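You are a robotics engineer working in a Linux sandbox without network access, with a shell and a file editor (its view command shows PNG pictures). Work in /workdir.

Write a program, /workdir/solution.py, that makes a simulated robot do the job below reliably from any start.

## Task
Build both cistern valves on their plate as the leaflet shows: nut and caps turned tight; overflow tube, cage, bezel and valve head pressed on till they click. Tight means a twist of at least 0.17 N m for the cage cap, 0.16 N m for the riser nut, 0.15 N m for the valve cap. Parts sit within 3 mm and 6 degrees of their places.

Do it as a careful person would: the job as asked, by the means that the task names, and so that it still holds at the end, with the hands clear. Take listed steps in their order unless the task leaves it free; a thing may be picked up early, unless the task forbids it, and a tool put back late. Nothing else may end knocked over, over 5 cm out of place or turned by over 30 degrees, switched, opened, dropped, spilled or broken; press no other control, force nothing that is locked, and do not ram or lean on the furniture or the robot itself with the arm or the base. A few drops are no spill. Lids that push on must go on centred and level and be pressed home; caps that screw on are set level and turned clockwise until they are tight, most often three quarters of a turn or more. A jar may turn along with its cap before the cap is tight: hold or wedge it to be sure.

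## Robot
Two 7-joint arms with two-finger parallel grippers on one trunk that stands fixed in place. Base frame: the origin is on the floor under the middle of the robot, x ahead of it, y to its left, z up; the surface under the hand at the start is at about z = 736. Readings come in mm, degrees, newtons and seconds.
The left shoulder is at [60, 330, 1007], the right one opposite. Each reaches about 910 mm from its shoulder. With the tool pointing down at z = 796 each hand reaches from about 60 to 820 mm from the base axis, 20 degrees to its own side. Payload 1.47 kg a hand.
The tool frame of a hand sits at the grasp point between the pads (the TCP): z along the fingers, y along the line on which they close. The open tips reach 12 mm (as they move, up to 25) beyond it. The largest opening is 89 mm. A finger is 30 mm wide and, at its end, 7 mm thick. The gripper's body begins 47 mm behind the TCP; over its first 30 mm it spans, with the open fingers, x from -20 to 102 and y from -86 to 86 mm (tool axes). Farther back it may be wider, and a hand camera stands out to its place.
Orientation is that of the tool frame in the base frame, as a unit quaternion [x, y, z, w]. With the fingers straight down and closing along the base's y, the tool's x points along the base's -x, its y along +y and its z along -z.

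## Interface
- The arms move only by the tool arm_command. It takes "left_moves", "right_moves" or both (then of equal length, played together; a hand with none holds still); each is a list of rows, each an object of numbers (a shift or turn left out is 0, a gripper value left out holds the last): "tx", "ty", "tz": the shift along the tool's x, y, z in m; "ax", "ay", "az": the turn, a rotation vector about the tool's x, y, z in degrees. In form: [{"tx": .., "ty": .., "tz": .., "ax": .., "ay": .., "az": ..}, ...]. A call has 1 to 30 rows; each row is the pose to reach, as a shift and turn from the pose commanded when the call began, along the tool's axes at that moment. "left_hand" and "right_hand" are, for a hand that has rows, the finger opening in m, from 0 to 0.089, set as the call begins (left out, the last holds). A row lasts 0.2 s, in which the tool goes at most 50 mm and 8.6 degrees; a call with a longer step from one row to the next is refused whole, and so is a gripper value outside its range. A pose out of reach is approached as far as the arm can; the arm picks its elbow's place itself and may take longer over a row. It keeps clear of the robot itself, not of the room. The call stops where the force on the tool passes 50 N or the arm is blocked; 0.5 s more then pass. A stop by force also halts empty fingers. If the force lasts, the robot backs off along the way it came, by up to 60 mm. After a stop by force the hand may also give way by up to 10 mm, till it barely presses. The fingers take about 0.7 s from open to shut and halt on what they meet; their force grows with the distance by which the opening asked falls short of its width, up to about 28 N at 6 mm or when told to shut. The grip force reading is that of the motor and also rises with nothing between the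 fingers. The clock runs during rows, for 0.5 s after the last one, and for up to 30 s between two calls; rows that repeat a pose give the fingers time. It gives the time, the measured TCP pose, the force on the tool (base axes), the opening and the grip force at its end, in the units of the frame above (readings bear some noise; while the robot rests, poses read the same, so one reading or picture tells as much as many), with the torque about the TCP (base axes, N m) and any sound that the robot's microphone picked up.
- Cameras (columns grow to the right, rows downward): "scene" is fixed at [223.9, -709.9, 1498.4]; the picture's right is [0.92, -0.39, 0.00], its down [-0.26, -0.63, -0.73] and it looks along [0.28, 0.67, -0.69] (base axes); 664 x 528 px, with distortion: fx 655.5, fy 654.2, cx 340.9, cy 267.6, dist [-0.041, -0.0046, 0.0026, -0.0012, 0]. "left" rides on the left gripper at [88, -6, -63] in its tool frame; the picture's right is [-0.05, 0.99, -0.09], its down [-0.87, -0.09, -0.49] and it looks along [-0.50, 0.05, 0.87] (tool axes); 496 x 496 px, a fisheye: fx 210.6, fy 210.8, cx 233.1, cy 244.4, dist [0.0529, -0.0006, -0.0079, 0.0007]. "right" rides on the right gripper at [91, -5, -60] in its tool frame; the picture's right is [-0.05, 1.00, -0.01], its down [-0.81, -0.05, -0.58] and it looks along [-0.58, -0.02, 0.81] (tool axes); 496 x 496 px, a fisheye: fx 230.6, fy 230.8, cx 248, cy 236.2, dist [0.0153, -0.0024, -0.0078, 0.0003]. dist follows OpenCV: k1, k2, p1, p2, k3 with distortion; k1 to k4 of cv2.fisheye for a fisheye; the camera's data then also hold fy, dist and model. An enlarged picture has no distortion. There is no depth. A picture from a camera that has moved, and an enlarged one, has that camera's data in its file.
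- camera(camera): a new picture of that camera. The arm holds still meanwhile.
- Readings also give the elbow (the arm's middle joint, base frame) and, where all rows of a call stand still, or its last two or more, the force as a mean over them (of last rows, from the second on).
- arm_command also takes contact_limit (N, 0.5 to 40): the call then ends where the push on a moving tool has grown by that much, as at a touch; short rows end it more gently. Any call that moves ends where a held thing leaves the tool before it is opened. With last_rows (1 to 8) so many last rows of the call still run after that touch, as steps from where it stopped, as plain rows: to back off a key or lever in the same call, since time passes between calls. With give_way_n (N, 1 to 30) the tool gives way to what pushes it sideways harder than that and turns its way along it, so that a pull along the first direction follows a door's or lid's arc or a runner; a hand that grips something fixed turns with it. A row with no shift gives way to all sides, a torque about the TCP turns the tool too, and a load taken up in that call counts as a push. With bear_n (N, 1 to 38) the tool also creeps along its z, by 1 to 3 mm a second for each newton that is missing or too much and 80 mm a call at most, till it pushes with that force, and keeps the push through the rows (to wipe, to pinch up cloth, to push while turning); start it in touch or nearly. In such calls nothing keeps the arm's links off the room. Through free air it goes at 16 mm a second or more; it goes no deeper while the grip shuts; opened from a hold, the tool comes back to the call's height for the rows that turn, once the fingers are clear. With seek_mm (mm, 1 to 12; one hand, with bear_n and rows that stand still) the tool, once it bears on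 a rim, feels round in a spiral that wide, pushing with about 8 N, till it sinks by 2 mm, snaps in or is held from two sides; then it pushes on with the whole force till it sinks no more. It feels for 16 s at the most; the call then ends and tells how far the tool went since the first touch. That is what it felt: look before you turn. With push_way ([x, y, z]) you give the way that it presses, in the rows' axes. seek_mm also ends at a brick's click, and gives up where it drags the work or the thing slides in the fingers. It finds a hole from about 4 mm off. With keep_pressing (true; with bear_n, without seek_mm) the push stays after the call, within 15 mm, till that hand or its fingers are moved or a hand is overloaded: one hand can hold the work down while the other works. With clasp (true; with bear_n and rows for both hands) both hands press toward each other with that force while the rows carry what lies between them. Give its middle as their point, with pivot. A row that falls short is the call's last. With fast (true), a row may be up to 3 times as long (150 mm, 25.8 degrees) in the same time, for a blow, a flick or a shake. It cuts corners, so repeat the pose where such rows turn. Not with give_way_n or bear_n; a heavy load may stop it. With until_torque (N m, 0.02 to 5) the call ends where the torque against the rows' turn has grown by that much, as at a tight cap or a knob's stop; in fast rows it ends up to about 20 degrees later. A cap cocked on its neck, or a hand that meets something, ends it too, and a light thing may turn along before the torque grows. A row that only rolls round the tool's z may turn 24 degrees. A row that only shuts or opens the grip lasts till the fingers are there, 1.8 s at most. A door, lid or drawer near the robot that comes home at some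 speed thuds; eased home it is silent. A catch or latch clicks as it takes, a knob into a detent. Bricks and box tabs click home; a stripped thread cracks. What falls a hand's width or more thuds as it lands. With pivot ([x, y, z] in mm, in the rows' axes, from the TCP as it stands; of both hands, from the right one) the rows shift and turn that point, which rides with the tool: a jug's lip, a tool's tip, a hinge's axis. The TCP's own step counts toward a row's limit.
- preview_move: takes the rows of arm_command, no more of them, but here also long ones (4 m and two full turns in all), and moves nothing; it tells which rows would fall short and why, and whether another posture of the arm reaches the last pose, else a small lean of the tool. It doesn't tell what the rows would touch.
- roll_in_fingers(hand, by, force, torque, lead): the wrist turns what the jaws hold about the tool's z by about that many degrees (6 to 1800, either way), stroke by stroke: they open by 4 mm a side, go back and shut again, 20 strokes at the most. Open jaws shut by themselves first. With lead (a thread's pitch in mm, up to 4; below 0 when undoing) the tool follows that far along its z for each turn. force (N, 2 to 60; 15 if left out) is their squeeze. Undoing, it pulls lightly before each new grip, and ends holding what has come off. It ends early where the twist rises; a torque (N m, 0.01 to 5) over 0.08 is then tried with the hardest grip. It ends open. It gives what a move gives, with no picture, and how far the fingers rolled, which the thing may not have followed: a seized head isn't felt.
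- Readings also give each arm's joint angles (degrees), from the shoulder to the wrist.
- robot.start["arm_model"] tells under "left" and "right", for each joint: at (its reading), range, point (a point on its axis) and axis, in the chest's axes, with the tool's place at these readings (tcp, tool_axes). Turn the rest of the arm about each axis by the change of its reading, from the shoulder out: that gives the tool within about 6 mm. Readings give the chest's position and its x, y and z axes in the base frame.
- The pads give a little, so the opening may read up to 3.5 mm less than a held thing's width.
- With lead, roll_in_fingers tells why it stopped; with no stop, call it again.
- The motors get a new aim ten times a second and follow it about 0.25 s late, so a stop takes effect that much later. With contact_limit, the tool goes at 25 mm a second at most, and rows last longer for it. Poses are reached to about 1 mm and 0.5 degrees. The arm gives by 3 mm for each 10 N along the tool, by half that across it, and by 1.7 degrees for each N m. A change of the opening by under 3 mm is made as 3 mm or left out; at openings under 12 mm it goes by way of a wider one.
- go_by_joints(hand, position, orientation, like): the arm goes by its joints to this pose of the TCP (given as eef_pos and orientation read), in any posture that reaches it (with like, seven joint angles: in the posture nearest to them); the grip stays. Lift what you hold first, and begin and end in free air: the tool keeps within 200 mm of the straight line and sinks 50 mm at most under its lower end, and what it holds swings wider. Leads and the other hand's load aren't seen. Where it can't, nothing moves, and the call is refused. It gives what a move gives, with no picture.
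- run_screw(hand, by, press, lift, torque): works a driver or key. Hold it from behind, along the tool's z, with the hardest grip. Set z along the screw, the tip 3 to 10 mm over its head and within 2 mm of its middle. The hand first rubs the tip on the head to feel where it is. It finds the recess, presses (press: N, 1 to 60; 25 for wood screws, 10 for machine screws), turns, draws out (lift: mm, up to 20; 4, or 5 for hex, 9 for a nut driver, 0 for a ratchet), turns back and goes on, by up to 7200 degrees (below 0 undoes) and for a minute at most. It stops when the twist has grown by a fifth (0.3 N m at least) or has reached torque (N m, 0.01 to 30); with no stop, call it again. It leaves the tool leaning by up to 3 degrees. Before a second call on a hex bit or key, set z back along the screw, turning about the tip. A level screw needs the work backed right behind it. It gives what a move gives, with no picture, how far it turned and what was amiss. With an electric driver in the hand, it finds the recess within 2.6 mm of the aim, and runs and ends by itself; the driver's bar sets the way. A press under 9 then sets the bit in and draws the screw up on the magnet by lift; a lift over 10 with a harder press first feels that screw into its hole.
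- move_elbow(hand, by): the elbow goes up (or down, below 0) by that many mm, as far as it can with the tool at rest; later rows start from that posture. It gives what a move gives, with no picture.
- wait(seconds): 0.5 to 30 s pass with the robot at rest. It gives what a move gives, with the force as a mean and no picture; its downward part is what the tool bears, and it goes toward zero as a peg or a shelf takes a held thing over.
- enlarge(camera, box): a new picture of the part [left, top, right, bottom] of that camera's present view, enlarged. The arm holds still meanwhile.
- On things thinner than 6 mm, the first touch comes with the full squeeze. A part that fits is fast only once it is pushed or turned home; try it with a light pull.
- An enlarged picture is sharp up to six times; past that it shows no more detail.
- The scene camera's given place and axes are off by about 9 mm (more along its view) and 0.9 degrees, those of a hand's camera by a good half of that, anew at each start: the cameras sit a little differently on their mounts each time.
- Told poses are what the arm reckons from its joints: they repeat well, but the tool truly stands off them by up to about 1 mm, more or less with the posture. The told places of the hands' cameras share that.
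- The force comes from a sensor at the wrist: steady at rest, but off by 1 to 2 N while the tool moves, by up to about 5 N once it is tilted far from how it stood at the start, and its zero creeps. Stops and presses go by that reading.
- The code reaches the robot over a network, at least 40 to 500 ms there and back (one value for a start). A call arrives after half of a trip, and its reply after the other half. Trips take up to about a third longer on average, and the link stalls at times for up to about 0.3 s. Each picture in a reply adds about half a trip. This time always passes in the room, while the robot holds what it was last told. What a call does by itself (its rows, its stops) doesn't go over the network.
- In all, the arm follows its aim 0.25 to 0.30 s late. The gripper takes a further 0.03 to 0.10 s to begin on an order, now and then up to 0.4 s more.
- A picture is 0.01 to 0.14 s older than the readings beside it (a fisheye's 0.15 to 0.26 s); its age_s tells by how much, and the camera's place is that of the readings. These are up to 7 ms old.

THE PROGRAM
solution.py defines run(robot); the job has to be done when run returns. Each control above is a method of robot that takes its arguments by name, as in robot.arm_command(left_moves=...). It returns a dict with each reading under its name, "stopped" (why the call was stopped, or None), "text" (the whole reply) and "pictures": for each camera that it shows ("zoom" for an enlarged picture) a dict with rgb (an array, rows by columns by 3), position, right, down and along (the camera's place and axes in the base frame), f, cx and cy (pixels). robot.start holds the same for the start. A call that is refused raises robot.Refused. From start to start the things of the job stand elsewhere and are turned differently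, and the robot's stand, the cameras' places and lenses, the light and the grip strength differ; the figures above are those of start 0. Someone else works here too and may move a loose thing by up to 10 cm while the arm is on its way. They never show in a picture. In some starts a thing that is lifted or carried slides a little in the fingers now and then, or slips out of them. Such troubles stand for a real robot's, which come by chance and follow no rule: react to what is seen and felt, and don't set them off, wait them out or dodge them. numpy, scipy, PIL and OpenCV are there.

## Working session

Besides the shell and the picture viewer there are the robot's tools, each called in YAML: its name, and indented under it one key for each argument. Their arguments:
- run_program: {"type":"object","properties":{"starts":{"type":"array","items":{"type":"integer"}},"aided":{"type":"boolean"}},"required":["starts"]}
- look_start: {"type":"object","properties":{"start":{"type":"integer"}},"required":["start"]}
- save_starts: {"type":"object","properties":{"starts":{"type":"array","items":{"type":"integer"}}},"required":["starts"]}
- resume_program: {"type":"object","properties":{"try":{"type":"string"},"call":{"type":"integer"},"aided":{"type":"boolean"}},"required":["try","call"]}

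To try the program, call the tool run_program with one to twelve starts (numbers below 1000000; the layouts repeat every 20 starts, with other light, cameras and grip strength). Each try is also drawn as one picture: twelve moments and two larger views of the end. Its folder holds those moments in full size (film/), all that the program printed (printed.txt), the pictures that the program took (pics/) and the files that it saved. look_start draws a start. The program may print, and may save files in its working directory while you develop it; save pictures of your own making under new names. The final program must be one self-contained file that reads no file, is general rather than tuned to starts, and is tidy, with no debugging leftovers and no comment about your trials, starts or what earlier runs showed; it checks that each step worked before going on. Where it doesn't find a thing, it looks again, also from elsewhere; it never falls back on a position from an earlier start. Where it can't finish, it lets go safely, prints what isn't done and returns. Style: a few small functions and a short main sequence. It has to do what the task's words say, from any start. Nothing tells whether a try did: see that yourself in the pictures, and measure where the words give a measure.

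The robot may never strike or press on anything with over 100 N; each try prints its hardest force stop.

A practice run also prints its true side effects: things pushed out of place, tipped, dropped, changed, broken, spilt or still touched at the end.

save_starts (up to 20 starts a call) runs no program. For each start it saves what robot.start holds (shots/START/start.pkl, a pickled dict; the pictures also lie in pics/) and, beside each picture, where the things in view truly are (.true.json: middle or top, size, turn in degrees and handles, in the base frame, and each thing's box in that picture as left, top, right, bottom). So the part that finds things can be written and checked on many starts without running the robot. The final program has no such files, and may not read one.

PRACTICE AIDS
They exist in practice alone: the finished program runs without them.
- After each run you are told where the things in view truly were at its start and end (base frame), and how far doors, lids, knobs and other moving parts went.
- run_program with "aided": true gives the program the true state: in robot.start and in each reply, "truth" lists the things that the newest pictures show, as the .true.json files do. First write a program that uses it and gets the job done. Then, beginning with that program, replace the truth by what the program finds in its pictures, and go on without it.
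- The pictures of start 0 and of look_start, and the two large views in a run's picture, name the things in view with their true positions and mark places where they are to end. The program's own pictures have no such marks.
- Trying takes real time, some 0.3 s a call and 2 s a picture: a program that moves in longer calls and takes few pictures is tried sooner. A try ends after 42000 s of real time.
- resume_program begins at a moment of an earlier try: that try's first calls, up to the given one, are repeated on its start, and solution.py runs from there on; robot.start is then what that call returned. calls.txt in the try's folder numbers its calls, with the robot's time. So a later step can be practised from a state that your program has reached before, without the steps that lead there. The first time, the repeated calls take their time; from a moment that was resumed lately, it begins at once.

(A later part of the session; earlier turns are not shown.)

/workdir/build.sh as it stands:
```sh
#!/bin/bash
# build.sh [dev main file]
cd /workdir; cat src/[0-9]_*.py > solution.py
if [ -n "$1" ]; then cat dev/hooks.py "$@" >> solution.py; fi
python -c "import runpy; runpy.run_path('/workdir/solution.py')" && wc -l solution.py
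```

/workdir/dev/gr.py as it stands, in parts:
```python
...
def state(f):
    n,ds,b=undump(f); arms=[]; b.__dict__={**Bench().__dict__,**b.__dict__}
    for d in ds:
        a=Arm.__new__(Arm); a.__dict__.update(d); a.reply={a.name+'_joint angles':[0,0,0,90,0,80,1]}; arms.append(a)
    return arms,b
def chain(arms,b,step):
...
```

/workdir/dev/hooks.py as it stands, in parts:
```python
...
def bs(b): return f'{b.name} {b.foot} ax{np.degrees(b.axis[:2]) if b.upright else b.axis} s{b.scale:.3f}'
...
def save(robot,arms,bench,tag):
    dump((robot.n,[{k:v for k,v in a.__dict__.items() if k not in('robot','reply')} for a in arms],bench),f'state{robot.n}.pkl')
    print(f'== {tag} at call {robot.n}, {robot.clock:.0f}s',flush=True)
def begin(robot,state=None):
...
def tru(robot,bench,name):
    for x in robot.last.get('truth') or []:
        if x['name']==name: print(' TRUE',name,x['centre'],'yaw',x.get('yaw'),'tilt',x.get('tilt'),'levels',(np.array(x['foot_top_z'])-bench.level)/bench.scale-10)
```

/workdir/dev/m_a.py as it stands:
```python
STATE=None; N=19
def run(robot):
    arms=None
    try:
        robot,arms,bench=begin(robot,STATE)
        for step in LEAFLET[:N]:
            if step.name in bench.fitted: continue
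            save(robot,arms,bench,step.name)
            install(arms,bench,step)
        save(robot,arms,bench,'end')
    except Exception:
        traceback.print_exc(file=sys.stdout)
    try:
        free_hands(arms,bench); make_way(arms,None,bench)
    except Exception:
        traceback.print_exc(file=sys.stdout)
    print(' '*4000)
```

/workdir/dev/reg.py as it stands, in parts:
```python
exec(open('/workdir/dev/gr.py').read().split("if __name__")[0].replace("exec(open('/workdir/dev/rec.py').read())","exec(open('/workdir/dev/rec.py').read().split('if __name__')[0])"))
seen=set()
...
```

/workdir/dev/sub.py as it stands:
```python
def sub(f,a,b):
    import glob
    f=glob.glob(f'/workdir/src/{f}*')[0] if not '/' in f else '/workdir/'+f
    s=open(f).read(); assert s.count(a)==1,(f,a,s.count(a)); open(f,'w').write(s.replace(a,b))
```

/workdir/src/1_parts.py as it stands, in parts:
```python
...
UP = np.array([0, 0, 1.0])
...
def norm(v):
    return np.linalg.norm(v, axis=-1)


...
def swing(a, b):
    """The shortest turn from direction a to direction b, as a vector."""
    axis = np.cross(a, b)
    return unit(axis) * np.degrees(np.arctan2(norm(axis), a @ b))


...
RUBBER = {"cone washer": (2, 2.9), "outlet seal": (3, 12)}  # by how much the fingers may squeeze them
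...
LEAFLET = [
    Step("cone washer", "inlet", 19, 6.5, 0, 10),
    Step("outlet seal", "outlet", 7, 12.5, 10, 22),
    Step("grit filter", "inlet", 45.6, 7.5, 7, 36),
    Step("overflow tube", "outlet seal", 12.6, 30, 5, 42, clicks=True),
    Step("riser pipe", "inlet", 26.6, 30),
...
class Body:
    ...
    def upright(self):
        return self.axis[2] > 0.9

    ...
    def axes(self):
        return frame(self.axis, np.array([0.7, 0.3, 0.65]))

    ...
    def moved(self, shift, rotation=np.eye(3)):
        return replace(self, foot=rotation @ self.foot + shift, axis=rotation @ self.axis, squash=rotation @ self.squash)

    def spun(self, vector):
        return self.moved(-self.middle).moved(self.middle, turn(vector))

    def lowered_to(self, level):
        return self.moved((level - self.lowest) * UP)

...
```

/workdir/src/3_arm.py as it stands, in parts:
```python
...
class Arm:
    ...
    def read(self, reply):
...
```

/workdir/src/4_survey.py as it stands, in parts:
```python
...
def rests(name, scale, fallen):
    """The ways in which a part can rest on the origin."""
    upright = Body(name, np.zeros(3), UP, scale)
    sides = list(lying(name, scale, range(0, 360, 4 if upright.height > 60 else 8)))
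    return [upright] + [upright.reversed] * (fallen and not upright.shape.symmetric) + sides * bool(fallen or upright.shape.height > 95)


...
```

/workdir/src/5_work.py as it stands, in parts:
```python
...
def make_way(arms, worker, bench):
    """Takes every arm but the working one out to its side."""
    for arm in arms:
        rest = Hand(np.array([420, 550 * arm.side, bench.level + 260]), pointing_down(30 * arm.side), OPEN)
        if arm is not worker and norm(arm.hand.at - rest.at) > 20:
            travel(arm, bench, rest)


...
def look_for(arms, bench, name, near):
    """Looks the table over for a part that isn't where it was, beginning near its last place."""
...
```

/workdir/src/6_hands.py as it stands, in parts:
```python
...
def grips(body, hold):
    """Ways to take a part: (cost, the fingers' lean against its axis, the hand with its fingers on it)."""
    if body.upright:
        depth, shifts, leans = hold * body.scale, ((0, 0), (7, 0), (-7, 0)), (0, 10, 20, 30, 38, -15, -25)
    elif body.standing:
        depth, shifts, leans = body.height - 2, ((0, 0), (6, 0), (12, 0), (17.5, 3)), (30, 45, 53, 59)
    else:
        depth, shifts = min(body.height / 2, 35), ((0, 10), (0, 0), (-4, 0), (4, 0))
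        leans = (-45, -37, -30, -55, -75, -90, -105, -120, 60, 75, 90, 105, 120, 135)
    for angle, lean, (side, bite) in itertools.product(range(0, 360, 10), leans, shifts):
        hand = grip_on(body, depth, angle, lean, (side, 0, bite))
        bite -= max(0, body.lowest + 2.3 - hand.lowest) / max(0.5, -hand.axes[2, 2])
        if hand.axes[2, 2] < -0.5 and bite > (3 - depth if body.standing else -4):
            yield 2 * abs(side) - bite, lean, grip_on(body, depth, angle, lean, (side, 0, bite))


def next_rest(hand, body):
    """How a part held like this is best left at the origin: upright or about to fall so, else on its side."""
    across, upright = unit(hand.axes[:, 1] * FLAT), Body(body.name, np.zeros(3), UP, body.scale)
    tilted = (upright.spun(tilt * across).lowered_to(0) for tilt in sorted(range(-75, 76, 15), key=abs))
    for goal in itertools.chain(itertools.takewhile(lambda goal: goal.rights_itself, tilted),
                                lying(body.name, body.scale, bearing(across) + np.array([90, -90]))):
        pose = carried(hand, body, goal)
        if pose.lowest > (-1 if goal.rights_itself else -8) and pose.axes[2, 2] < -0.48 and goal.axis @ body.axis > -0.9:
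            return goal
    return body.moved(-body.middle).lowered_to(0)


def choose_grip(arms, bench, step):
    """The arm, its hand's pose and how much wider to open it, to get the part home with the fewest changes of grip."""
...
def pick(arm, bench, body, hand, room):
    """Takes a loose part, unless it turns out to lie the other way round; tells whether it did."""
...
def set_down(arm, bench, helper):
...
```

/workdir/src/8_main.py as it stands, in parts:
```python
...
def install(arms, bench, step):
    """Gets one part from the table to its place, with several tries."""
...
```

```bash
cd /workdir && cat src/7_fit.py src/8_main.py; cat dev/gr.py; cat dev/sum.py; cat dev/state.py; cat dev/sub.py
```

```text
# ---------------------------------------------------------------- fitting

def lower(arm, hand, end, *careful):
    """Feels down to a height above the hand's pose; tells if it touched.

    Near the careful heights it goes step by step, steering out the arm's wavering and yielding to side forces.
    """
    rest = arm.force
    while (height := arm.aim.at[2] - hand.at[2]) > end + 0.1:
        goal = max([end] + [min(z + 2.5, height - 0.9) for z in careful if height > z - 3.5])
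        push = (arm.force - rest) * FLAT
        give = unit(push) * np.clip(0.4 * norm(push) - 0.25, 0, 0.6)
        hand = hand.moved(give)
        steer = give + 0.7 * (hand.at - arm.hand.at) * FLAT
        if arm.feel(arm.aim.moved(steer + (goal - height) * UP), 3, 3) or arm.force[2] > rest[2] + 2.5:
            return True
    return False


def lowest_way(bench, body, hand, wanted):
    """How near the hand can come to the wanted height above its pose without meeting the body's valve."""
    stack = np.vstack([other.skin for other in bench.stack(body)])
    return next((z for z in np.arange(wanted, 100, 0.5) if hand.moved(z * UP).gap(stack) > 0.5), 100)


def put_on(arm, bench, step):
    """Centres the held part over its post and pushes it down as far as the hand can go."""
    home, post = bench.home(step), bench.fitted[step.post]
    rise = entry(bench, home)
    hover = approach(arm, bench, home)[1].moved((rise + 20) * UP)
    views = two_views(arm, bench, post, hover)
    match, seen = locate(post, views, around(4), (2, 2, 2), 0.4 * (post.height > 80), bench.stack(post))
    print('  measure',post.name,arm.name,'%.2f'%match,(seen.foot-post.foot)@frame(UP,views[0].axes[:,0]))
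    if not sees_load(arm):
        raise Trouble(f"the {step.name} has slipped")
    if match < 0.33:
        raise Trouble(f"the {post.name} cannot be made out")
    bench.recentre(seen)
    home, post = bench.home(step), bench.fitted[step.post]
    hand = carried(arm.hand, arm.load, home)
    is_washer = step.name == "cone washer"  # which drags on the inlet while it is squeezed
    low = lowest_way(bench, home, hand, rise - 12 if is_washer else -4)
    arm.go(hand.moved((rise + 4.5) * UP))
    mouth = post.top[2] - home.foot[2] - step.neck * bench.scale
    while lower(arm, hand, low, rise, mouth, step.rest):
        height = arm.hand.at[2] - hand.at[2]
        if is_washer or height < step.rest + np.clip((mouth - step.rest) / 2, 2.5, 7):
            arm.press(min(step.push, 28), hand.at[2] + low)
            break
        if height < low + 3:
            break
        if not arm.seek():
            raise Trouble(f"the {step.name} does not go on")
        hand = hand.moved((arm.aim.at - hand.at) * FLAT)
    if arm.hand.width < 5:
        raise Trouble(f"the {step.name} has slipped")
    print(' put_on',step.name,arm.load.foot-home.foot,'low',low,'rise %.1f'%rise)
    release(arm, 30 + step.hold)
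    if is_washer:
        push_on_top(arm, bench, step, home.moved(rise * UP))


def inspect(arm, bench, step, lead=-0.1):
    """Where on its valve the part now sits; its outline must have that lead over the edges that it would hide."""
    home, post = bench.home(step), bench.fitted[step.post]
    home = home.moved((home.middle - post.top)[2] * post.axis * FLAT)
    rise = entry(bench, home) + 2
    span = np.clip(120 - home.height, 10, rise)
    view = arm.look(home.moved(span / 2 * UP), 6 + span / 3)
    match, seen = locate(home, [view], np.outer(np.arange(-3, rise, 0.5), post.axis), (1, 1, 3), 2, bench.stack(home))
    hidden = fit(post, [view], (1, 1, 1), 0, [Stencil(seen), *bench.stack(post)])[0]
    print(' after %.2f col %.1f'%(match,view.off_colour(seen, bench.stack(home))),seen.foot-home.foot,arm.name,step.name,'hid %.2f'%hidden)
    if match - 0.03 * view.off_colour(seen, bench.stack(home)) ** 2 < max(0.2, hidden + lead):
        raise Trouble(f"the {step.name} is not on its valve")
    return replace(home, foot=home.foot * FLAT + seen.foot * UP)


def push_on_top(arm, bench, step, body):
    """Presses a part down with the fingertips on its rim, crosswise to how they were, which levels a cocked one."""
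    rim = body.scale * body.shape.corner[body.shape.corner[:, 1] == body.shape.height, 0]
    width, points = 2 * rim.min() - 3 if step.clicks else rim.min() + rim.max() + 0.5, bench.beside(body)
    hands = [Hand(body.top, pointing_down(angle), width).back(fingertip(width)) for angle in range(0, 360, 15)]
    hand = easiest(arm, hands, points, arm.hand.axes[:, 1])
    low = lowest_way(bench, body, hand, bench.home(step).foot[2] - body.foot[2] - 4)
    travel(arm, bench, hand.moved(10 * UP))
    if lower(arm, hand, low, 0, low + 4):
        arm.press(step.push + 4, hand.at[2] + low)
    arm.feel(arm.aim.moved(4 * UP), 8, 2)
    arm.grip(2 * body.radius + 10)
    arm.go(hand.moved((40 + max(0, entry(bench, body) - body.height)) * UP))


def push_cage(arm, bench):
    """Presses the cage down by its sides, when its top is covered."""
    cage = bench.fitted["valve cage"]
    hands = [grip_on(cage, 0.5 * cage.height, angle, 55, (0, 0, 12)).opened(14) for angle in range(0, 360, 10)]
    hand = easiest(arm, hands, bench.obstacles(cage.name))
    travel(arm, bench, hand.back(50))
    arm.feel(hand, 4, 4)
    arm.take_hold(cage.middle, hand.width - 14)
    arm.press(36, hand.at[2] - 7)
    arm.grip(hand.width)
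    arm.go(hand.back(50))


def steady(arms, bench, cap):
    """Grips the valve head from the side, as the riser would turn with the cap; gives the arm that does."""
    head = bench.fitted["valve head"]
    arm = min(arms, key=lambda arm: arm.side * (bench.fitted["seat"].foot - head.foot)[1])
    hands = [grip_on(head, 0.9 * head.height, -angle * arm.side, 90, (0, 0, 7)).opened(16) for angle in (70, 80, 90)]
    hand = easiest(arm, hands, bench.beside(cap))
    make_way(arms, arm, bench)
    travel(arm, bench, hand.back(45))
    match, seen = locate(head, [arm.look(head)], around(4) @ hand.axes.T, (1, 0.1, 1), 0, [cap, *bench.stack(head)])
    print(' steady',match,seen.foot-head.foot,arm.reply[arm.name+'_joint angles'])
    if match < 0.3 or arm.feel(hand.moved((seen.foot - head.foot) * [1, 1, 0.5]), 5, 4):
        raise Trouble("the valve head cannot be held")
    arm.take_hold(seen.middle, hand.width - 16)
    return arm


def strokes(arms, bench, step):
    """The longest easy clockwise stroke on a cap or nut: (arm, the hand's first pose, degrees)."""
    body, points, options = bench.home(step), bench.obstacles(step.name), []
    points = points[norm(points - body.middle) < 350]
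    overhang = entry(bench, body) - body.height  # of the post, which the leaning hand has to reach past
    for arm, lean in itertools.product(arms, (0, 30, 35, 40, 47, 55)):
        depth = min(13, 100 - overhang) if lean else step.hold * body.scale - 1
        hands = [grip_on(body, depth, angle, lean) for angle in range(360, 0, -10)]
        costs = np.array(2 * [effort(arm, hand.opened(10), points) for hand in hands])
        options += [(costs[i:i + n + 1].max() / 2 + 600 / n + lean / 2 + 80 * (lean > 0), arm, hands[i], 10 * n)
                    for i in range(36) for n in range(3, 19)]
    cost, *choice = min(options, key=first)
    if cost == np.inf:
        raise Trouble(f"no way to turn the {body.name}")
    return choice


def turned(hand, centre, start, end):
    """Poses that turn the hand clockwise, between two angles, down the thread through the centre."""
    angles = np.linspace(start, end, int(abs(end - start) / 8.2) + 2)[1:]
    return [hand.moved(-centre).moved(centre - PITCH * angle / 360 * UP, turn(-angle * UP)) for angle in angles]


def dry_stroke(arm, start, centre, stroke):
    """Turns the open hand through the stroke and back; gives how its readings drift with the angle."""
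    angles, readings = np.linspace(0, stroke, stroke // 25 + 2), [arm.wrench(centre)]
    for begin, end in zip(angles, angles[1:]):
        arm.follow(turned(start, centre, begin, end))
        readings.append(arm.wrench(centre))
    arm.follow(turned(start, centre, stroke, 0) + [start])
    return make_interp_spline(angles, readings - readings[0], 1)


def wind(arm, centre, stroke, torque, rest, drift):
    """Turns what the fingers hold through a stroke, or until the twist is past the torque: (degrees, whether tight).

    The hand bears down and shifts with any side force, which could lever the valve out of its snap fit.
    Friction builds up along a stroke, so a twist that is only a little past the torque counts only early in it.
    """
    done = firm = slow = 0
    felt, clicks = arm.wrench(centre) - rest, arm.clicks
    while done < stroke and firm < 10 and arm.clicks == clicks:
        shift = 0.2 * (felt[:3] - 8 * UP)
        hand, centre = arm.aim.moved(shift), centre + shift
        stopped = arm.follow(turned(hand, centre, 0, 2 if slow else min(24, stroke - done)), until_torque=0.13 + slow / 5)
        done += wrap(bearing(hand.axes[:, 1]) - bearing(arm.aim.axes[:, 1])) + 1e-3
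        felt = arm.wrench(centre) - rest - drift(done)
        firm += (felt[3] > torque + 0.05) + 10 * (felt[3] > torque + 0.2)
        slow = 5 if stopped else max(slow - 1, felt[3] > torque - 0.05)
        print(' %.0f:%.2f(%.0f,%.0f)'%(done,felt[3],norm(felt[:2]),felt[2]),end='')
    print()
    return done, felt[3] > torque + 0.2 or firm >= 10 and done < 60


def screw(arms, bench, step, body):
    """Turns a cap or nut down, stroke by stroke, until it is tight."""
    arm, last, stroke = strokes(arms, bench, step)
    print(' strokes',arm.name,arm.attitude(last),stroke)
    make_way(arms, arm, bench)
    start, clicks = last.opened(10).moved(body.foot - bench.home(step).foot), arm.clicks
    travel(arm, bench, start.moved(20 * UP))
    arm.feel(start, 3, 4)
    centre = locate(body, [arm.look(body)], around(3), (1.5, 1, 1), 0, bench.stack(body))[1].middle
    start = start.moved((centre - body.middle) * FLAT)
    drift = dry_stroke(arm, start, centre, stroke)
    for _ in range(3000 // stroke + 2):
        rest = arm.wrench(centre)
        centre = arm.take_hold(centre, last.width)
        done, tight = wind(arm, centre, stroke, step.torque, rest, drift)
        arm.follow([replace(arm.aim, at=arm.hand.at)])
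        arm.grip(start.width)
        if arm.clicks < clicks:
            raise Trouble("a snap fit came loose")
        if tight:
            return arm.go(arm.aim.moved(40 * UP))
        start = start.moved(-min(PITCH * done / 360, start.at[2] - last.at[2]) * UP)
        arm.follow(turned(start, centre, done, 0) + [start])
    raise Trouble(f"the {step.name} does not get tight")


def tighten(arms, bench, step, body):
    """Screws a cap or nut tight, with the other hand's help where it takes that."""
    if step.post != "valve head":
        return screw(arms, bench, step, body)
    holder = steady(arms, bench, body)
    bench.hands = [holder.hand]
    try:
        return screw([arm for arm in arms if arm is not holder], bench, step, body)
    finally:
        bench.hands = []
        holder.grip(holder.hand.width + 16)
        holder.go(holder.aim.back(120))


# ---------------------------------------------------------------- the job

def visit(arms, bench, step, anew=False):
    """Has a hand over the part's place, if need be anew from another side; gives its arm."""
    home = bench.home(step)
    for arm in arms * (not anew):
        if norm((arm.hand.at - home.foot) * FLAT) < 25 and arm.hand.axes[2, 2] < -0.99 and arm.hand.width > 2 * home.radius:
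            return arm
    arm = nearest(arms, home)
    place = home.foot + (max(entry(bench, home), home.height + step.rest) + 50) * UP
    hands = [Hand(place, pointing_down(angle), 2 * home.radius + 10) for angle in range(0, 360, 15)]
    make_way(arms, arm, bench)
    travel(arm, bench, easiest(arm, hands, bench.beside(home), arm.hand.axes[:, 1] * anew))
    return arm


def make_click(arms, bench, step):
    """Presses on the snap fits of the step's valve in turn while a click is missing, or was undone by a pop."""
    stack = [body.name for body in bench.stack(bench.home(step))]
    below = [other for other in LEAFLET if other.clicks and other.name in stack]
    for suspect in 3 * ([step] * step.clicks + (below[1:] or below)):
        if sum(arm.clicks for arm in arms) >= bench.clicks + step.clicks:
            return
        arm = visit(arms, bench, step)
        if suspect.name == "valve cage" and suspect is not step:
            push_cage(arm, bench)
        else:
            push_on_top(arm, bench, suspect, bench.home(suspect).moved(suspect.rest * UP))
    if sum(arm.clicks for arm in arms) < bench.clicks + step.clicks:
        print(f"A click is missing at the {step.name}.")


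def settle(arms, bench, step):
    """Sees how the part sits on its valve, and presses or turns it home."""
    home = bench.home(step)
    body = inspect(visit(arms, bench, step), bench, step)
    for _ in range(0 if step.clicks or step.torque else 3):
        if body.foot[2] > home.foot[2] + 2.5:
            push_on_top(visit(arms, bench, step), bench, step, body)
            body = inspect(visit(arms, bench, step), bench, step)
    if body.foot[2] < home.foot[2] + step.rest + 5:
        make_click(arms, bench, step)
        if step.torque:
            tighten(arms, bench, step, body)
    return body if body.foot[2] < home.foot[2] + 2.5 and not step.torque else inspect(visit(arms, bench, step), bench, step)


def free_hands(arms, bench):
    """Opens the hands; one that carries a part sets it down first."""
    for arm in arms:
        if arm.gripping and not arm.held:
            arm.grip(arm.hand.width + 16)
        elif arm.held and (sees_load(arm) or arm.gripping):
            set_down(arm, bench, arm)
        arm.held = None


def find_again(arms, bench, step, tries):
    """After a mishap, looks for the part on its valve and on the table."""
    home, taken = bench.home(step), step.name not in bench.loose
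    last = bench.loose.get(step.name) or arms[0].load or arms[1].load or home
    free_hands(arms, bench)
    if taken and step.name in bench.loose:
        return
    if norm((last.foot - home.foot) * FLAT) < 25 or step.name in bench.fallen and tries > 2:
        with suppress(Trouble):
            inspect(visit(arms, bench, step, anew=True), bench, step, -0.1 if last is home else 0.4 - tries / 10)
            bench.loose.pop(step.name, None)
            return
    look_for(arms, bench, step.name, last.middle)


def install(arms, bench, step):
    """Gets one part from the table to its place, with several tries."""
    for tries in range(7):
        try:
            if tries:
                find_again(arms, bench, step, tries)
            if step.name in bench.loose:
                put_on(fetch(arms, bench, step), bench, step)
            body, home = settle(arms, bench, step), bench.home(step)
            if body.foot[2] < home.foot[2] + 5:
                bench.fitted[step.name], bench.clicks = home, sum(arm.clicks for arm in arms)
                return
            print(f"The {step.name} sits too high.")
            if not step.torque or body.foot[2] > home.foot[2] + step.rest + 5:
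                bench.loose[step.name] = body
                put_on(fetch(arms, bench, step), bench, step)
        except (Trouble, arms[0].robot.Refused) as trouble:
            print(f"At the {step.name}: {trouble}.")
    raise Trouble(f"the {step.name} could not be fitted")


def run(robot):
    arms, bench = [Arm(robot, "left"), Arm(robot, "right")], Bench()
    try:
        get_ready(arms, bench)
        for step in LEAFLET:
            install(arms, bench, step)
    except (Trouble, robot.Refused) as trouble:
        print(f"Stopped: {trouble}. Not fitted:", ", ".join(s.name for s in LEAFLET if s.name not in bench.fitted))
    with suppress(Trouble, robot.Refused):
        free_hands(arms, bench)
        make_way(arms, None, bench)
exec(open('/workdir/dev/rec.py').read())
def state(f):
    n,ds,b=undump(f); arms=[]; b.__dict__={**Bench().__dict__,**b.__dict__}
    for d in ds:
        a=Arm.__new__(Arm); a.__dict__.update(d); a.reply={a.name+'_joint angles':[0,0,0,90,0,80,1]}; arms.append(a)
    return arms,b
def chain(arms,b,step):
    out=[]
    for i in range(5):
        t0=time.time()
        try: arm,hand,room=choose_grip(arms,b,step)
        except Trouble as e: return out+[str(e)]
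        body=b.loose.pop(step.name); arm.hand=arm.aim=hand; arm.holds(body); home=b.home(step)
        out.append('%s lean%.0f room%d w%.0f'%(arm.name[0],norm(arm.attitude(hand)[:2]),room,hand.width))
        if arm.held.axis[2]<-.99 and approach(arm,b,home)[0]<np.inf: arm.held=None; return out+['OK']
        try: arm.hand=choose_spot(arm,b,nearest(arms,home))
        except Trouble as e: return out+[str(e)]
        body=arm.load; arm.held=None; out[-1]+=' >tilt%.0f lean%.0f %.0fs'%(np.degrees(np.arccos(np.clip(body.axis[2],-1,1))),norm(arm.attitude(arm.hand)[:2]),time.time()-t0)
        b.loose[step.name]=replace(body,axis=UP).lowered_to(b.level) if body.rights_itself else body
    return out+['FAIL']
if __name__=='__main__':
  for step in LEAFLET:
    if step.name in('half flush float','full flush float','ring button','float spacer'): continue
    for k in(2,1)[step.name=='outlet seal' or len(sys.argv)>1:]:
        arms,b=state('/workdir/runs/054_start5/state1681.pkl'); b.loose={}
        for s in LEAFLET[LEAFLET.index(step):]: b.fitted.pop(s.name,None)
        b.loose[step.name]=rests(step.name,b.scale,True)[k+(k-1)*20].moved(np.array([480,250,b.level]))
        print(step.name,'lying' if k==2 else 'inv',' | '.join(chain(arms,b,step)),flush=True)
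import sys,glob,re
for d in sorted(glob.glob(f'/workdir/runs/{sys.argv[1]}*')):
    out=[]
    for l in open(d+'/printed.txt',errors='ignore'):
        m=re.match(r'== (.*) at call (\d+)',l)
        if m: out.append(f"|{m[1].split()[-1]}@{m[2]}")
        elif re.match(r'At the|The .* too high|Stopped|\S*(Trouble|Error|Refused)',l): out.append('«'+re.sub('^At the [a-z ]*: ','',l.strip())[:110]+'»')
        elif l.startswith('  seek'): out.append('seek' if 'True' in l else 'SEEKFAIL')
        elif l.startswith(' spot'): out.append('spot')
        elif l.startswith('stock') and not out: out.append(l[:32])
        elif 'passed its limit' in l and l.startswith('  #'): out.append('FORCE')
        if re.search(r"'heard': '",l): out.append(re.search(r"'heard': '([^']*)",l)[1].replace('pop','POP'))
        if re.search(r"#\d+ \['",l): out.append('reach')
        if re.search(r"#\d+ .*left the tool",l): out.append('LEFT')
    print(d.split('/')[-1],' '.join(out)); print()
exec(open('/workdir/dev/rec.py').read())
import sys
def state(run,n):
    n,ds,bench=undump(f'/workdir/runs/{run}/state{n}.pkl'); arms=[]; bench.__dict__={**Bench().__dict__,**bench.__dict__}
    for d in ds:
        a=Arm.__new__(Arm); a.__dict__.update(d); a.reply={a.name+'_joint angles':[0]*7}; arms.append(a)
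    return arms,bench
def sub(f,a,b):
    import glob
    f=glob.glob(f'/workdir/src/{f}*')[0] if not '/' in f else '/workdir/'+f
    s=open(f).read(); assert s.count(a)==1,(f,a,s.count(a)); open(f,'w').write(s.replace(a,b))
```

```bash
cd /workdir && cat dev/rec.py | head -30 && python - <<'E'
exec(open('/workdir/dev/sub.py').read())
sub('6_','((0, 0), (6, 0), (12, 0), (17.5, 3)), (30, 45, 53, 59)','((0, 0), (6, 0), (12, 0), (-6, 0), (-12, 0), (17.5, 3), (-17.5, 3)), (30, 45, 53, 59)')
E
./build.sh dev/m_a.py && time python dev/gr.py inv
```

```text
# usage: python dev/rec.py RUN first last [size] [cols]
exec(open('/workdir/dev/off0.py').read())
exec(open('/workdir/dev/hooks.py').read())
def load(run):
    f=glob.glob(f'/workdir/runs/{run}/rec.*')[0]; V={}; R=[]
    if f.endswith('pkl'): R=undump(f)
    else:
        h=open(f,'rb')
        while h.peek(1): R.append(Unpk(h).load())
    for r in R:
        if r[0]=='view': V[r[1]]=r
    def view(n):
        v=V[n][2]; w=replace(v,image=cv2.GaussianBlur(cv2.imdecode(v.image,1).astype('f'),(0,0),.8),directions=None); w.n=n; w.arm=V[n][3]; return w
    return R,view
if __name__=='__main__' and len(sys.argv)>3:
    R,view=load(sys.argv[1]); a,b=int(sys.argv[2]),int(sys.argv[3]); size=int(sys.argv[4]) if len(sys.argv)>4 else 300
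    best={}
    for r in R:
        if r[0]=='fit':
            for n in r[1]:
                k=(n,r[2].name)
                if a<=n<=b and (k not in best or r[3][0]>best[k][3][0]+.04): best[k]=r
    ims=[show(view(n),[r[3][1]],size=size,others=(r[4][2] if len(r[4])>2 else ()),text=f'{n} {nm} {r[3][0]:.2f}') for (n,nm),r in sorted(best.items())]
    cv2.imwrite('/tmp/r.png',tile(ims,int(sys.argv[5]) if len(sys.argv)>5 else 4))
1750 solution.py
cone washer inv l lean30 room22 w31 >tilt180 lean30 2s | l lean30 room22 w31 >tilt180 lean30 2s | l lean30 room22 w31 >tilt180 lean30 2s | l lean30 room22 w31 >tilt180 lean30 2s | l lean30 room22 w31 >tilt180 lean30 2s | FAIL
outlet seal inv l lean30 room22 w60 >tilt180 lean30 4s | l lean30 room22 w60 >tilt180 lean30 4s | l lean30 room22 w60 >tilt180 lean30 4s | l lean30 room22 w60 >tilt180 lean30 4s | l lean30 room22 w60 >tilt180 lean30 4s | FAIL
grit filter inv r lean53 room22 w17 >tilt90 lean37 3s | l lean15 room22 w17 >tilt15 lean60 1s | l lean0 room22 w17 | OK
overflow tube inv r lean45 room22 w29 >tilt94 lean41 4s | r lean39 room22 w29 >tilt0 lean55 4s | l lean0 room22 w29 | OK
riser pipe inv l lean45 room22 w26 >tilt92 lean43 5s | l lean32 room22 w26 >tilt0 lean60 3s | l lean0 room22 w26 | OK
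riser nut inv l lean45 room22 w42 >tilt90 lean45 4s | l lean30 room22 w42 >tilt0 lean60 4s | l lean0 room22 w42 | OK
float stop inv l lean30 room22 w35 >tilt15 lean45 3s | l lean0 room22 w35 | OK
fill float inv l lean30 room22 w56 >tilt0 lean60 5s | l lean0 room22 w56 | OK
valve cage inv no way to take the valve cage
valve head inv l lean53 room22 w34 >tilt81 lean46 5s | r lean44 room22 w39 >tilt0 lean37 4s | l lean0 room22 w39 | OK
cage cap inv l lean45 room22 w54 >tilt90 lean45 5s | l lean30 room22 w54 >tilt0 lean60 6s | l lean0 room22 w54 | OK
diaphragm inv l lean30 room22 w31 >tilt127 lean23 4s | l lean22 room22 w31 >tilt45 lean60 2s | l lean0 room22 w13 | OK
button bezel inv l lean45 room22 w50 >tilt88 lean47 6s | r lean58 room22 w51 >tilt0 lean30 6s | l lean0 room22 w51 | OK
valve cap inv l lean45 room22 w47 >tilt90 lean45 5s | r lean53 room22 w47 >tilt0 lean37 6s | l lean0 room22 w47 | OK
centre button inv l lean30 room22 w23 >tilt0 lean60 2s | l lean0 room22 w23 | OK
real	2m47.826s
user	2m47.171s
sys	0m0.787s
```

```bash
cd /workdir && python - <<'E'
exec(open('/workdir/dev/sub.py').read())
sub('6_','((0, 0), (6, 0), (12, 0), (-6, 0), (-12, 0), (17.5, 3), (-17.5, 3)), (30, 45, 53, 59)','((0, 0), (6, 0), (12, 0), (-13, 2)), (-37, 30, 45, 53, 59)')
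sub('6_','''    tilted = (upright.spun(tilt * across).lowered_to(0) for tilt in sorted(range(-75, 76, 15), key=abs))
''','''    tilted = (upright.spun(way * tilt * across).lowered_to(0) for tilt in (0, 15, 30, 45, 60, 70) for way in (1, -1))
''')
sub('6_','''        if pose.lowest > (-1 if goal.rights_itself else -8) and pose.axes[2, 2] < -0.48 and goal.axis @ body.axis > -0.9:
''','''        drop, lean = (20, 74) if body.name in RUBBER else (1 if goal.rights_itself else 8, 61)
        if pose.lowest > -drop and norm(swing(-UP, pose.axes[:, 2])) < lean and goal.axis @ body.axis > -0.9:
''')
E
./build.sh dev/m_a.py && cat > /tmp/g.py <<'E'
__name__='x'
exec(open('/workdir/dev/gr.py').read())
for step in LEAFLET:
  if step.name in ('cone washer','outlet seal','diaphragm','valve cap'):
    for k in (1,2):
        arms,b=state('/workdir/runs/054_start5/state1681.pkl'); b.loose={}
        for s in LEAFLET[LEAFLET.index(step):]: b.fitted.pop(s.name,None)
        r=rests(step.name,b.scale,True)
        if len(r)<3 and k==2: print(step.name,'no lying'); continue
        b.loose[step.name]=r[k+(k-1)*20].moved(np.array([480,250,b.level]))
        print(step.name,'lying %.0f'%np.degrees(np.arccos(r[22].axis[2])) if k==2 else 'inv',' | '.join(chain(arms,b,step)),flush=True)
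E
python /tmp/g.py; cat dev/m_x.py; tail -5 runs/063_start25/calls.txt | cut -c1-150; grep -n "" runs/063_start25/printed.txt | tail -30 | cut -c1-220
```

```text
1751 solution.py
cone washer inv l lean37 room22 w31 >tilt70 lean73 1s | l lean0 room22 w31 | OK
cone washer lying 90 l lean53 room22 w31 >tilt0 lean37 2s | l lean0 room22 w31 | OK
outlet seal inv l lean37 room22 w60 >tilt70 lean73 3s | l lean0 room22 w31 | OK
outlet seal no lying
diaphragm inv l lean30 room22 w31 >tilt127 lean23 3s | l lean22 room22 w31 >tilt45 lean60 2s | l lean0 room22 w13 | OK
diaphragm lying 127 l lean52 room22 w13 >tilt45 lean30 2s | l lean0 room22 w13 | OK
valve cap inv l lean45 room22 w47 >tilt90 lean45 3s | r lean53 room22 w47 >tilt0 lean37 5s | l lean0 room22 w47 | OK
valve cap lying 90 l lean53 room22 w47 >tilt0 lean37 4s | l lean0 room22 w47 | OK
STATE='/workdir/runs/061_start40/state127.pkl'
def run(robot):
    try:
        robot,arms,bench=begin(robot,STATE)
        step=LEAFLET[0]; post=bench.fitted['inlet']
        for by in (3.3,5.5):
            RUBBER[step.name]=by; print('TRY',by)
            arm=None
            for dx,dy in ((0,0),(.7,0),(-.7,0),(0,.7),(0,-.7),(1.2,0),(-1.2,0),(0,1.2),(0,-1.2)):
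                arm=arm or fetch(arms,bench,step)
                home=bench.home(step); rise=entry(bench,home)
                hover = approach(arm, bench, home)[1].moved((rise + 20) * UP)
                views = two_views(arm, bench, post, hover)
                bench.recentre(locate(post, views, around(4), (2, 2, 2), 0, [])[1])
                if not sees_load(arm): return
                home=bench.home(step); hand=carried(arm.hand,arm.load,home); hand=hand.moved(hand.axes@[dx,dy,0])
                arm.go(hand.moved((rise + 4.5) * UP))
                F=arm.force
                t=lower(arm,hand,rise-3.4,rise)
                if t: arm.feel(arm.hand.moved((hand.at[2]+rise-3.4-arm.hand.at[2])*UP),8,1)
                F=arm.force-F; z=arm.load.foot[2]; ok=sees_load(arm)
                print('RES',by,'sq %.1f'%(2*home.radius-arm.hand.width),(dx,dy),'touch' if t else '','slid %.1f'%(arm.load.foot[2]-z),F,ok)
                arm.feel(hover,8,4); sees_load(arm)
                if abs(arm.load.foot[2]-arm.hand.lowest+1)>2.5: set_down(arm,bench,arm); arm=None
            if arm: set_down(arm,bench,arm)
    except Exception:
        traceback.print_exc(file=sys.stdout)
    print(' '*4000)
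401 625.9 s enlarge
402 626.4 s enlarge
403 626.9 s enlarge
404 627.4 s enlarge
405 627.9 s enlarge
92:TROUBLE the cone washer is not where it was
93:stock 19 level 739.1 scale 1.078 fill float [ 463. -251.  761.]; full flush float [ 378. -246.  748.]; diaphragm [ 371. -519.  747.]; valve cap [ 373. -390.  749.]; valve head [ 488. -335.  755.]; riser pipe [381.  -0
94:TRY 4
95: grip right [ 456.09 -163.92  790.91] [  0.39  10.72 -24.93] w 31.0 22
96:  fit loc [345, 342] 0.21 cone washer [ 441.96 -154.62  763.71] ax[ 1.   -0.04  0.  ] s1.078 [-5.5   8.97 -2.72]
97:  fit loc [345, 342] 0.22 cone washer [ 451.43 -159.83  772.19] ax[ 0.99 -0.04  0.12] s1.078 [3.94 3.77 6.04]
98:  fit loc [345, 342] 0.40 cone washer [ 449.55 -167.9   772.03] ax[ 1.   -0.04  0.  ] s1.078 [ 2.1  -4.3   5.32]
99:  fit loc [345, 342] 0.27 cone washer [ 452.54 -159.75  765.91] ax[ 0.98 -0.02  0.2 ] s1.078 [5.   3.85 0.04]
100:  fit loc [345, 342] 0.36 cone washer [ 449.72 -163.56  772.43] ax[ 1.   -0.04  0.  ] s1.078 [2.27 0.04 5.43]
101:  fit loc [345, 342] 0.31 cone washer [ 457.52 -172.92  770.1 ] ax[-1.    0.04 -0.  ] s1.078 [ 1.95 -9.01  3.67]
102:  fit loc [345, 342] 0.14 cone washer [ 455.88 -163.84  766.34] ax[-0.99  0.03  0.15] s1.078 [0.34 0.06 0.2 ]
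103:  fit loc [345, 342] 0.26 cone washer [ 457.62 -170.46  767.55] ax[-1.    0.04 -0.01] s1.078 [ 2.05 -6.55  0.83]
104:  fit loc [345, 342] 0.16 cone washer [ 455.66 -163.83  765.92] ax[-0.98  0.03  0.21] s1.078 [0.17 0.07 0.05]
105:  fit loc [345, 342] 0.34 cone washer [ 449.39 -172.78  761.36] ax[-1.    0.04 -0.  ] s1.078 [-6.18 -8.88 -5.64]
106:  measure cone washer right 0.40 col 2.2 [4.29 2.1  5.6 ]
107:TROUBLE the cone washer is not where it was
108:stock 19 level 739.1 scale 1.078 fill float [ 463. -251.  761.]; full flush float [ 378. -246.  748.]; diaphragm [ 371. -519.  747.]; valve cap [ 373. -390.  749.]; valve head [ 488. -335.  755.]; riser pipe [381.  -
109:TRY 3.2
110: grip right [ 472.41 -158.93  779.41] [ 0.    0.   -2.53] w 31.0 22
111:  fit loc [367, 364] 0.63 cone washer [ 472.79 -158.96  753.11] ax[ 0. -0.] s1.078 [ 0.38 -0.04  0.61]
112:  measure cone washer right 0.63 col 10.6 [0.17 0.34 0.61]
113:TROUBLE the cone washer is not where it was
114:stock 19 level 739.1 scale 1.078 fill float [ 463. -251.  761.]; full flush float [ 378. -246.  748.]; diaphragm [ 371. -519.  747.]; valve cap [ 373. -390.  749.]; valve head [ 488. -335.  755.]; riser pipe [381.  -
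115:TRY 3.2
116: grip right [ 472.4  -158.94  778.06] [ 0.    0.   -2.53] w 31.0 22
117:  fit loc [389, 386] 0.60 cone washer [ 472.57 -158.84  751.88] ax[ 0. -0.] s1.078 [0.17 0.1  0.73]
118:  measure cone washer right 0.60 col 14.5 [-0.03  0.2   0.73]
119:TROUBLE the cone washer is not where it was
120:stock 19 level 739.1 scale 1.078 fill float [ 463. -251.  761.]; full flush float [ 378. -246.  748.]; diaphragm [ 371. -519.  747.]; valve cap [ 373. -390.  749.]; valve head [ 488. -335.  755.]; riser pipe [381.  -
121:                                                                                                                                                                                                                        
```

```bash
cd /workdir && grep -n "" runs/063_start25/printed.txt | sed -n 25,60p | cut -c1-200; sed -n 198,212p runs/063_start25/calls.txt | cut -c1-100
```

```text
25:  fit loc [170] 0.71 cone washer [ 510.35 -137.79  769.96] ax[0.61 0.48] s1.078 [ 0.19 -0.22 -1.16]
26:  fit [170] 0.20 inlet [ 510.04 -137.62  750.73] ax[-0. -0.] s1.078
27: after 0.71 col 0.2 [ 0.19 -0.22 -1.16] right cone washer hid 0.20
28: TRUE cone washer [509.0, -138.0, 778.0] yaw -177.0 tilt 0 levels [22.35 29.77]
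29:  lower #187 [-44.53   0.   -40.53] 2.6<0.1> 1.5<0.3>1(0) 0.4<0.2> 0.4<0.2> -0.6<0.3>1(0) -1.7<0.4>1(0) -2.6<0.3> -3.7<0.5> -38.0<0.5>0(1) -38.9<0.3> -40.0<0.9> -40.7<0.3> -40.7<0.3> -41.0<0.3>2(1)
30:  #193 291s arm_ r {} 4 [508.0, -137.5, 807.3] F [-0.5, -0.5, 1.3] M [0.12, -0.04, 0.0] w 24.8 0.0 stopped in row 4 (right hand): the held thing left the tool; the commanded  
31:  press #194 [ 14.   800.15] 803.1:8(3) 803.0:12(3) 802.9:14(3) 802.9:16(3) 802.8:20(5) 803.4:2(1) drift [0.8 0.6]
32:  #196 295s arm_ r {'right_hand': 0.041} 1 [507.5, -137.5, 888.3] F [-0.1, -0.4, 0.1] M [0.07, -0.02, -0.01] w 40.8 0.0  
33:  fit loc [197] 0.74 cone washer [ 510.86 -137.27  769.98] ax[-0.08 -0.91] s1.078 [ 0.69  0.3  -1.14]
34:  fit [197] 0.30 inlet [ 510.1  -137.33  750.78] ax[-0. -0.] s1.078
35: after 0.74 col 0.4 [ 0.69  0.3  -1.14] right cone washer hid 0.30
36: TRUE cone washer [509.0, -138.0, 778.0] yaw -177.0 tilt 0 levels [22.35 29.77]
37:  #200 302s arm_ r {'right_hand': 0.0284} 1 [507.7, -137.3, 801.4] F [-0.4, -0.5, 0.1] M [0.08, -0.07, 0.0] w 30.8 4.9  
38:  close cone washer 31.0 2.6 -0.2
39:  #202 307s arm_ r {'right_hand': 0.025} 1 [507.5, -137.5, 851.5] F [-0.2, -0.2, -0.2] M [0.04, -0.03, 0.0] w 30.8 18.2  
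40:  close cone washer 31.0 6.0 -0.2
41:  fit loc [203] 0.80 cone washer [ 510.01 -137.67  819.99] ax[-0.26  0.  ] s1.078 [ 0.01  0.13 -0.39]
42:  LOAD cone washer right 0.80 [-0.08 -0.1  -0.39]
43:  held [ 0.24 -0.08 27.59] [-0.13  0.23] [([2.0, 0.3, -2.9], 1)] q [32.4, 12.1, -9.4, 122.4, 2.7, 45.6, 81.4]
44: spot [ 507.85 -557.91  766.72] [-0.17  0.2   6.87]
45:  #204 312s arm_ r {} 22 [506.1, -467.7, 832.8] F [-0.2, -0.8, -0.1] M [0.1, -0.02, -0.01] w 24.5 0.0 stopped in row 19 (right hand): the held thing left the tool; the commanded 
46:TROUBLE the right arm was stopped on its way
47:  fit loc [205] 0.12 cone washer [ 508.58 -467.64  810.84] ax[ 0.01 -0.23] s1.078 [0.01 0.09 9.55]
48:  LOAD cone washer right 0.12 [-0.09 -0.03  9.55]
49:  held [ 0.24 -0.08 27.59] [-0.13  0.23] [] q [4.2, 11.7, -21.7, 127.6, 6.4, 42.0, 6.7]
50:stock 19 level 739.1 scale 1.078 fill float [ 463. -251.  761.]; full flush float [ 378. -246.  748.]; diaphragm [ 371. -519.  747.]; valve cap [ 373. -390.  749.]; valve head [ 488. -335.  755.]; 
51:TRY 5.5
52: grip right [ 510.55 -406.38  765.92] [ -0.     0.   -70.38] w 31.0 22
53:  fit loc [227, 224] 0.63 cone washer [ 509.64 -407.05  738.67] ax[-0.  0.] s1.078 [-0.92 -0.66 -0.33]
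54:  measure cone washer right 0.63 col 0.5 [ 1.03  0.47 -0.33]
55:  #230 354s arm_ r {'contact_limit': 3} 11 [506.5, -406.9, 765.5] F [-0.3, -0.6, 0.2] M [0.1, -0.05, -0.01] w 53.2 0.1 stopped in row 8 (right hand): the force on the tool changed by as much as  
56:  press #232 [  2.   754.81] 761.4:4(1) 761.6:1(1) drift [ 0.8 -0.1]
57:  TOUCH cone washer right 0.78 table 0.32
58:  #234 360s arm_ r {'right_hand': 0.0255} 1 [507.4, -406.4, 770.4] F [-0.5, -0.3, 0.5] M [0.13, -0.07, -0.01] w 26.8 3.9  
59:  close cone washer 31.0 5.5 -4.2
60:  fit loc [236] 0.51 cone washer [ 509.56 -407.28  770.03] ax[ 0.16 -0.41] s1.078 [-0.03  0.38  0.38]
198 297.7 s arm_command
199 300.8 s arm_command
200 302.0 s arm_command
201 305.5 s arm_command
202 306.8 s arm_command
203 307.1 s enlarge
204 312.2 s arm_command
205 312.6 s enlarge
206 316.7 s arm_command
207 318.2 s arm_command
208 318.5 s enlarge
209 319.0 s enlarge
210 319.5 s enlarge
211 320.0 s enlarge
212 320.5 s enlarge
```

```bash
cd /workdir && cat > dev/m_x.py <<'E'
STATE='/workdir/runs/061_start25/state124.pkl'
def run(robot):
    try:
        robot,arms,bench=begin(robot,STATE); robot.n=205
        for a in arms: a.aim=a.hand
        step=LEAFLET[0]; del bench.loose[step.name]
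        look_for(arms,bench,step.name,np.array([510,-460,740.]))
        install(arms,bench,step)
        save(robot,arms,bench,'end')
    except Exception:
        traceback.print_exc(file=sys.stdout)
    print(' '*4000)
E
./build.sh dev/m_x.py
```

```text
1746 solution.py
```

resume_program:
  try: "063_start25"
  call: 205
  aided: true

```text
start 25: the program ran to its end; ended at 435 s after 87 calls; force stops 0; side effects: none; picture: runs/065_start25/film.png
truly, at the start (base frame, mm): outlet seal middle [533.0, 129.0, 752.0], turned -153.0 degrees; half flush float middle [397.0, 85.0, 756.0], turned 148.0 degrees; float spacer middle [541.0, 370.0, 752.0], turned -80.0 degrees; full flush float middle [375.0, -247.0, 752.0], turned 143.0 degrees; ring button middle [492.0, 261.0, 755.0], turned 78.0 degrees; centre button middle [732.0, 258.0, 757.0], turned 27.0 degrees; cone washer middle [336.0, -113.0, 747.0], turned 177.0 degrees; grit filter middle [641.0, -75.0, 754.0], turned 11.0 degrees; riser pipe middle [378.0, 0.0, 791.0], turned 64.0 degrees; float stop middle [394.0, -303.0, 750.0], turned 3.0 degrees; fill float middle [459.0, -252.0, 765.0], turned -107.0 degrees; diaphragm middle [368.0, -520.0, 751.0], turned -155.0 degrees; overflow tube middle [644.0, -188.0, 761.0], turned -21.0 degrees; valve cage middle [611.0, 259.0, 779.0], turned 96.0 degrees; cage cap middle [617.0, -454.0, 756.0], turned 152.0 degrees; button bezel middle [341.0, 240.0, 758.0], turned 8.0 degrees
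truly, at the end (base frame, mm): outlet seal middle [533.0, 129.0, 752.0], turned -153.0 degrees; half flush float middle [397.0, 85.0, 756.0], turned 148.0 degrees; float spacer middle [541.0, 370.0, 752.0], turned -80.0 degrees; full flush float middle [375.0, -247.0, 752.0], turned 143.0 degrees; ring button middle [492.0, 261.0, 755.0], turned 78.0 degrees; centre button middle [732.0, 258.0, 757.0], turned 27.0 degrees; cone washer middle [509.0, -138.0, 778.0], turned -87.0 degrees; grit filter middle [641.0, -75.0, 754.0], turned 11.0 degrees; riser pipe middle [378.0, 0.0, 791.0], turned 64.0 degrees; float stop middle [394.0, -303.0, 750.0], turned 3.0 degrees; fill float middle [459.0, -252.0, 765.0], turned -107.0 degrees; diaphragm middle [368.0, -520.0, 751.0], turned -155.0 degrees; overflow tube middle [644.0, -188.0, 761.0], turned -21.0 degrees; valve cage middle [611.0, 259.0, 779.0], turned 96.0 degrees; cage cap middle [617.0, -454.0, 756.0], turned 152.0 degrees; button bezel middle [341.0, 240.0, 758.0], turned 8.0 degrees
```

```bash
cd /workdir && grep -v "^stock\|^  fit \[" runs/065*/printed.txt | cut -c1-190 | head -70
```

```text
 grip right [ 510.48 -529.17  766.45] [ 0.   -0.    3.85] w 31.0 22
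  fit loc [227, 224] 0.84 cone washer [ 510.43 -529.46  739.63] ax[0. 0.] s1.078 [-0.04 -0.29  0.09]
  fit loc [227, 224] 0.66 cone washer [ 510.4  -529.33  748.15] ax[ 0.  0. -1.] s1.078 [-0.08 -0.16  0.47]
  measure cone washer right 0.84 col 0.6 [0.29 0.05 0.09]
  #230 353s arm_ r {'contact_limit': 3} 11 [507.9, -529.5, 765.5] F [-0.1, -0.7, 0.3] M [0.09, -0.04, 0.0] w 52.8 0.0 stopped in row 9 (right hand): the force on the tool changed by as much 
  press #232 [  2.   755.76] 761.6:4(2) 761.6:0(1) drift [-0.1  0.1]
  TOUCH cone washer right -0.18 table 0.32
  #237 361s arm_ r {'right_hand': 0.0283} 1 [508.7, -530.0, 770.8] F [-0.8, -0.4, 1.9] M [0.12, -0.01, -0.01] w 27.5 2.9  
  close cone washer 31.0 -3.5
  #238 362s arm_ r {'right_hand': 0.035} 1 [508.2, -529.7, 770.3] F [-0.3, -0.6, 0.0] M [0.1, -0.05, 0.0] w 35.2 0.1  
  #239 363s arm_ r {'right_hand': 0.0283} 1 [508.3, -529.7, 770.4] F [0.0, -0.7, 0.0] M [0.13, -0.03, 0.0] w 29.2 1.3  
  close cone washer 31.0 -1.8
  #240 365s arm_ r {'right_hand': 0.035} 1 [508.3, -529.6, 770.4] F [-0.2, -0.7, 0.0] M [0.11, -0.04, 0.0] w 34.8 0.0  
  #241 366s arm_ r {'right_hand': 0.0283} 1 [508.3, -529.7, 770.5] F [-0.3, -0.5, 0.2] M [0.08, -0.04, 0.0] w 28.8 1.1  
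  close cone washer 31.0 -2.2
  fit loc [243] 0.78 cone washer [ 510.67 -529.27  768.94] ax[-0.23  0.07] s1.078 [ 0.03  0.65 -0.31]
  LOAD cone washer right 0.78 [-0.63 -0.17 -0.31]
  held [-0.46 -0.62 27.45] [-0.13 -0.01] [([2.6, 0.7, -4.0], 0)] q [0.9, 20.3, -25.4, 123.2, 13.8, 39.1, -13.9]
  fit loc [249, 246] 0.82 inlet [ 510.4  -137.62  749.9 ] ax[-0. -0.] s1.078 [-1.3  -0.67 -1.3 ]
  measure inlet right 0.82 [ 0.   -1.46 -1.3 ]
  fit loc [250] 0.78 cone washer [ 512.13 -137.97  832.2 ] ax[0.25 0.14] s1.078 [ 0.08 -0.56 -0.24]
  LOAD cone washer right 0.78 [ 0.54 -0.19 -0.24]
  held [-0.63 -0.08 27.69] [0.03 0.04] [([1.1, 0.0, -3.7], 0)] q [26.4, 11.5, -3.4, 120.8, 0.8, 48.1, -2.6]
  #260 392s arm_ r {'contact_limit': 3} 3 [508.6, -137.6, 837.4] F [0.0, -0.6, 0.2] M [0.08, -0.01, -0.01] w 28.0 0.0 stopped in row 3 (right hand): the force on the tool changed by as much 
  lower #260 [28.53 40.53 40.53  0.  ] 43.3<0.2> 42.2<0.9> 41.1<0.2> 40.1<0.2> 39.1<0.2> 38.5<0.1>0(2) 37.9<0.4>0(1) 37.0<1.0>0(1) 35.4<0.2> end [-0.11  0.17]
  press #265 [ 10.   826.61] 831.1:0(1) 829.2:0(1) 827.2:-0(1) 826.3:0(1) 826.6:0(1) drift [-0.5  0. ]
 put_on cone washer [-0.55 -0.06 28.51] low 28.533760872497623 rise 40.5
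  lower #283 [-44.53   0.   -40.53] 2.1<0.4> 1.4<0.7> 0.1<0.7> -0.6<0.9> -1.5<0.6> -2.4<0.7> -3.5<0.6> -4.7<0.8> -38.3<0.1> -39.3<0.3> -40.4<0.1> -40.4<0.2>2(0) -40.5<0.1>2(0) -40.6<0.4>4(0)
  press #288 [ 14.   799.42] 803.1:8(3) 803.0:12(3) 803.2:15(3) 803.1:19(4) 803.4:4(1) drift [-0.1 -0.2]
  #290 432s arm_ r {'right_hand': 0.041} 1 [508.3, -137.2, 811.0] F [-0.6, -0.7, 0.1] M [0.1, -0.1, -0.01] w 40.8 0.0  
  fit loc [292] 0.76 cone washer [ 510.88 -136.93  769.6 ] ax[ 0.01 -0.98] s1.078 [ 0.47  0.69 -0.78]
 after 0.76 col 0.2 [ 0.47  0.69 -0.78] right cone washer hid 0.31
 TRUE cone washer [509.0, -138.0, 778.0] yaw -87.0 tilt 0 levels [22.35 29.77]
== end at call 292, 434s
                                                                                                                                                                                              
```

```bash
cd /workdir && cat > dev/m_x.py <<'E'
STATE='/workdir/runs/061_start25/state124.pkl'
def run(robot):
    try:
        robot,arms,bench=begin(robot,STATE)
        for step in LEAFLET[:2]:
            real=bench.loose[step.name]; bench.loose[step.name]=real.reversed
            arm,hand,room=choose_grip(arms,bench,step); make_way(arms,arm,bench)
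            G=globals(); m=measure
            G['measure']=lambda arm,bench,body,hover: m(arm,bench,body.reversed,hover).reversed
            s=sees_load; G['sees_load']=lambda arm:True
            pick(arm,bench,real.reversed,hand,room); set_down(arm,bench,arm); robot.camera(camera='scene')
            G['measure']=m; G['sees_load']=s
            last=bench.loose.pop(step.name); tru(robot,bench,step.name)
            look_for(arms,bench,step.name,last.middle)
            print('FOUND',bs(bench.loose[step.name]))
            install(arms,bench,step)
            save(robot,arms,bench,'end')
    except Exception:
        traceback.print_exc(file=sys.stdout)
    print(' '*4000)
E
./build.sh dev/m_x.py
```

```text
1754 solution.py
```

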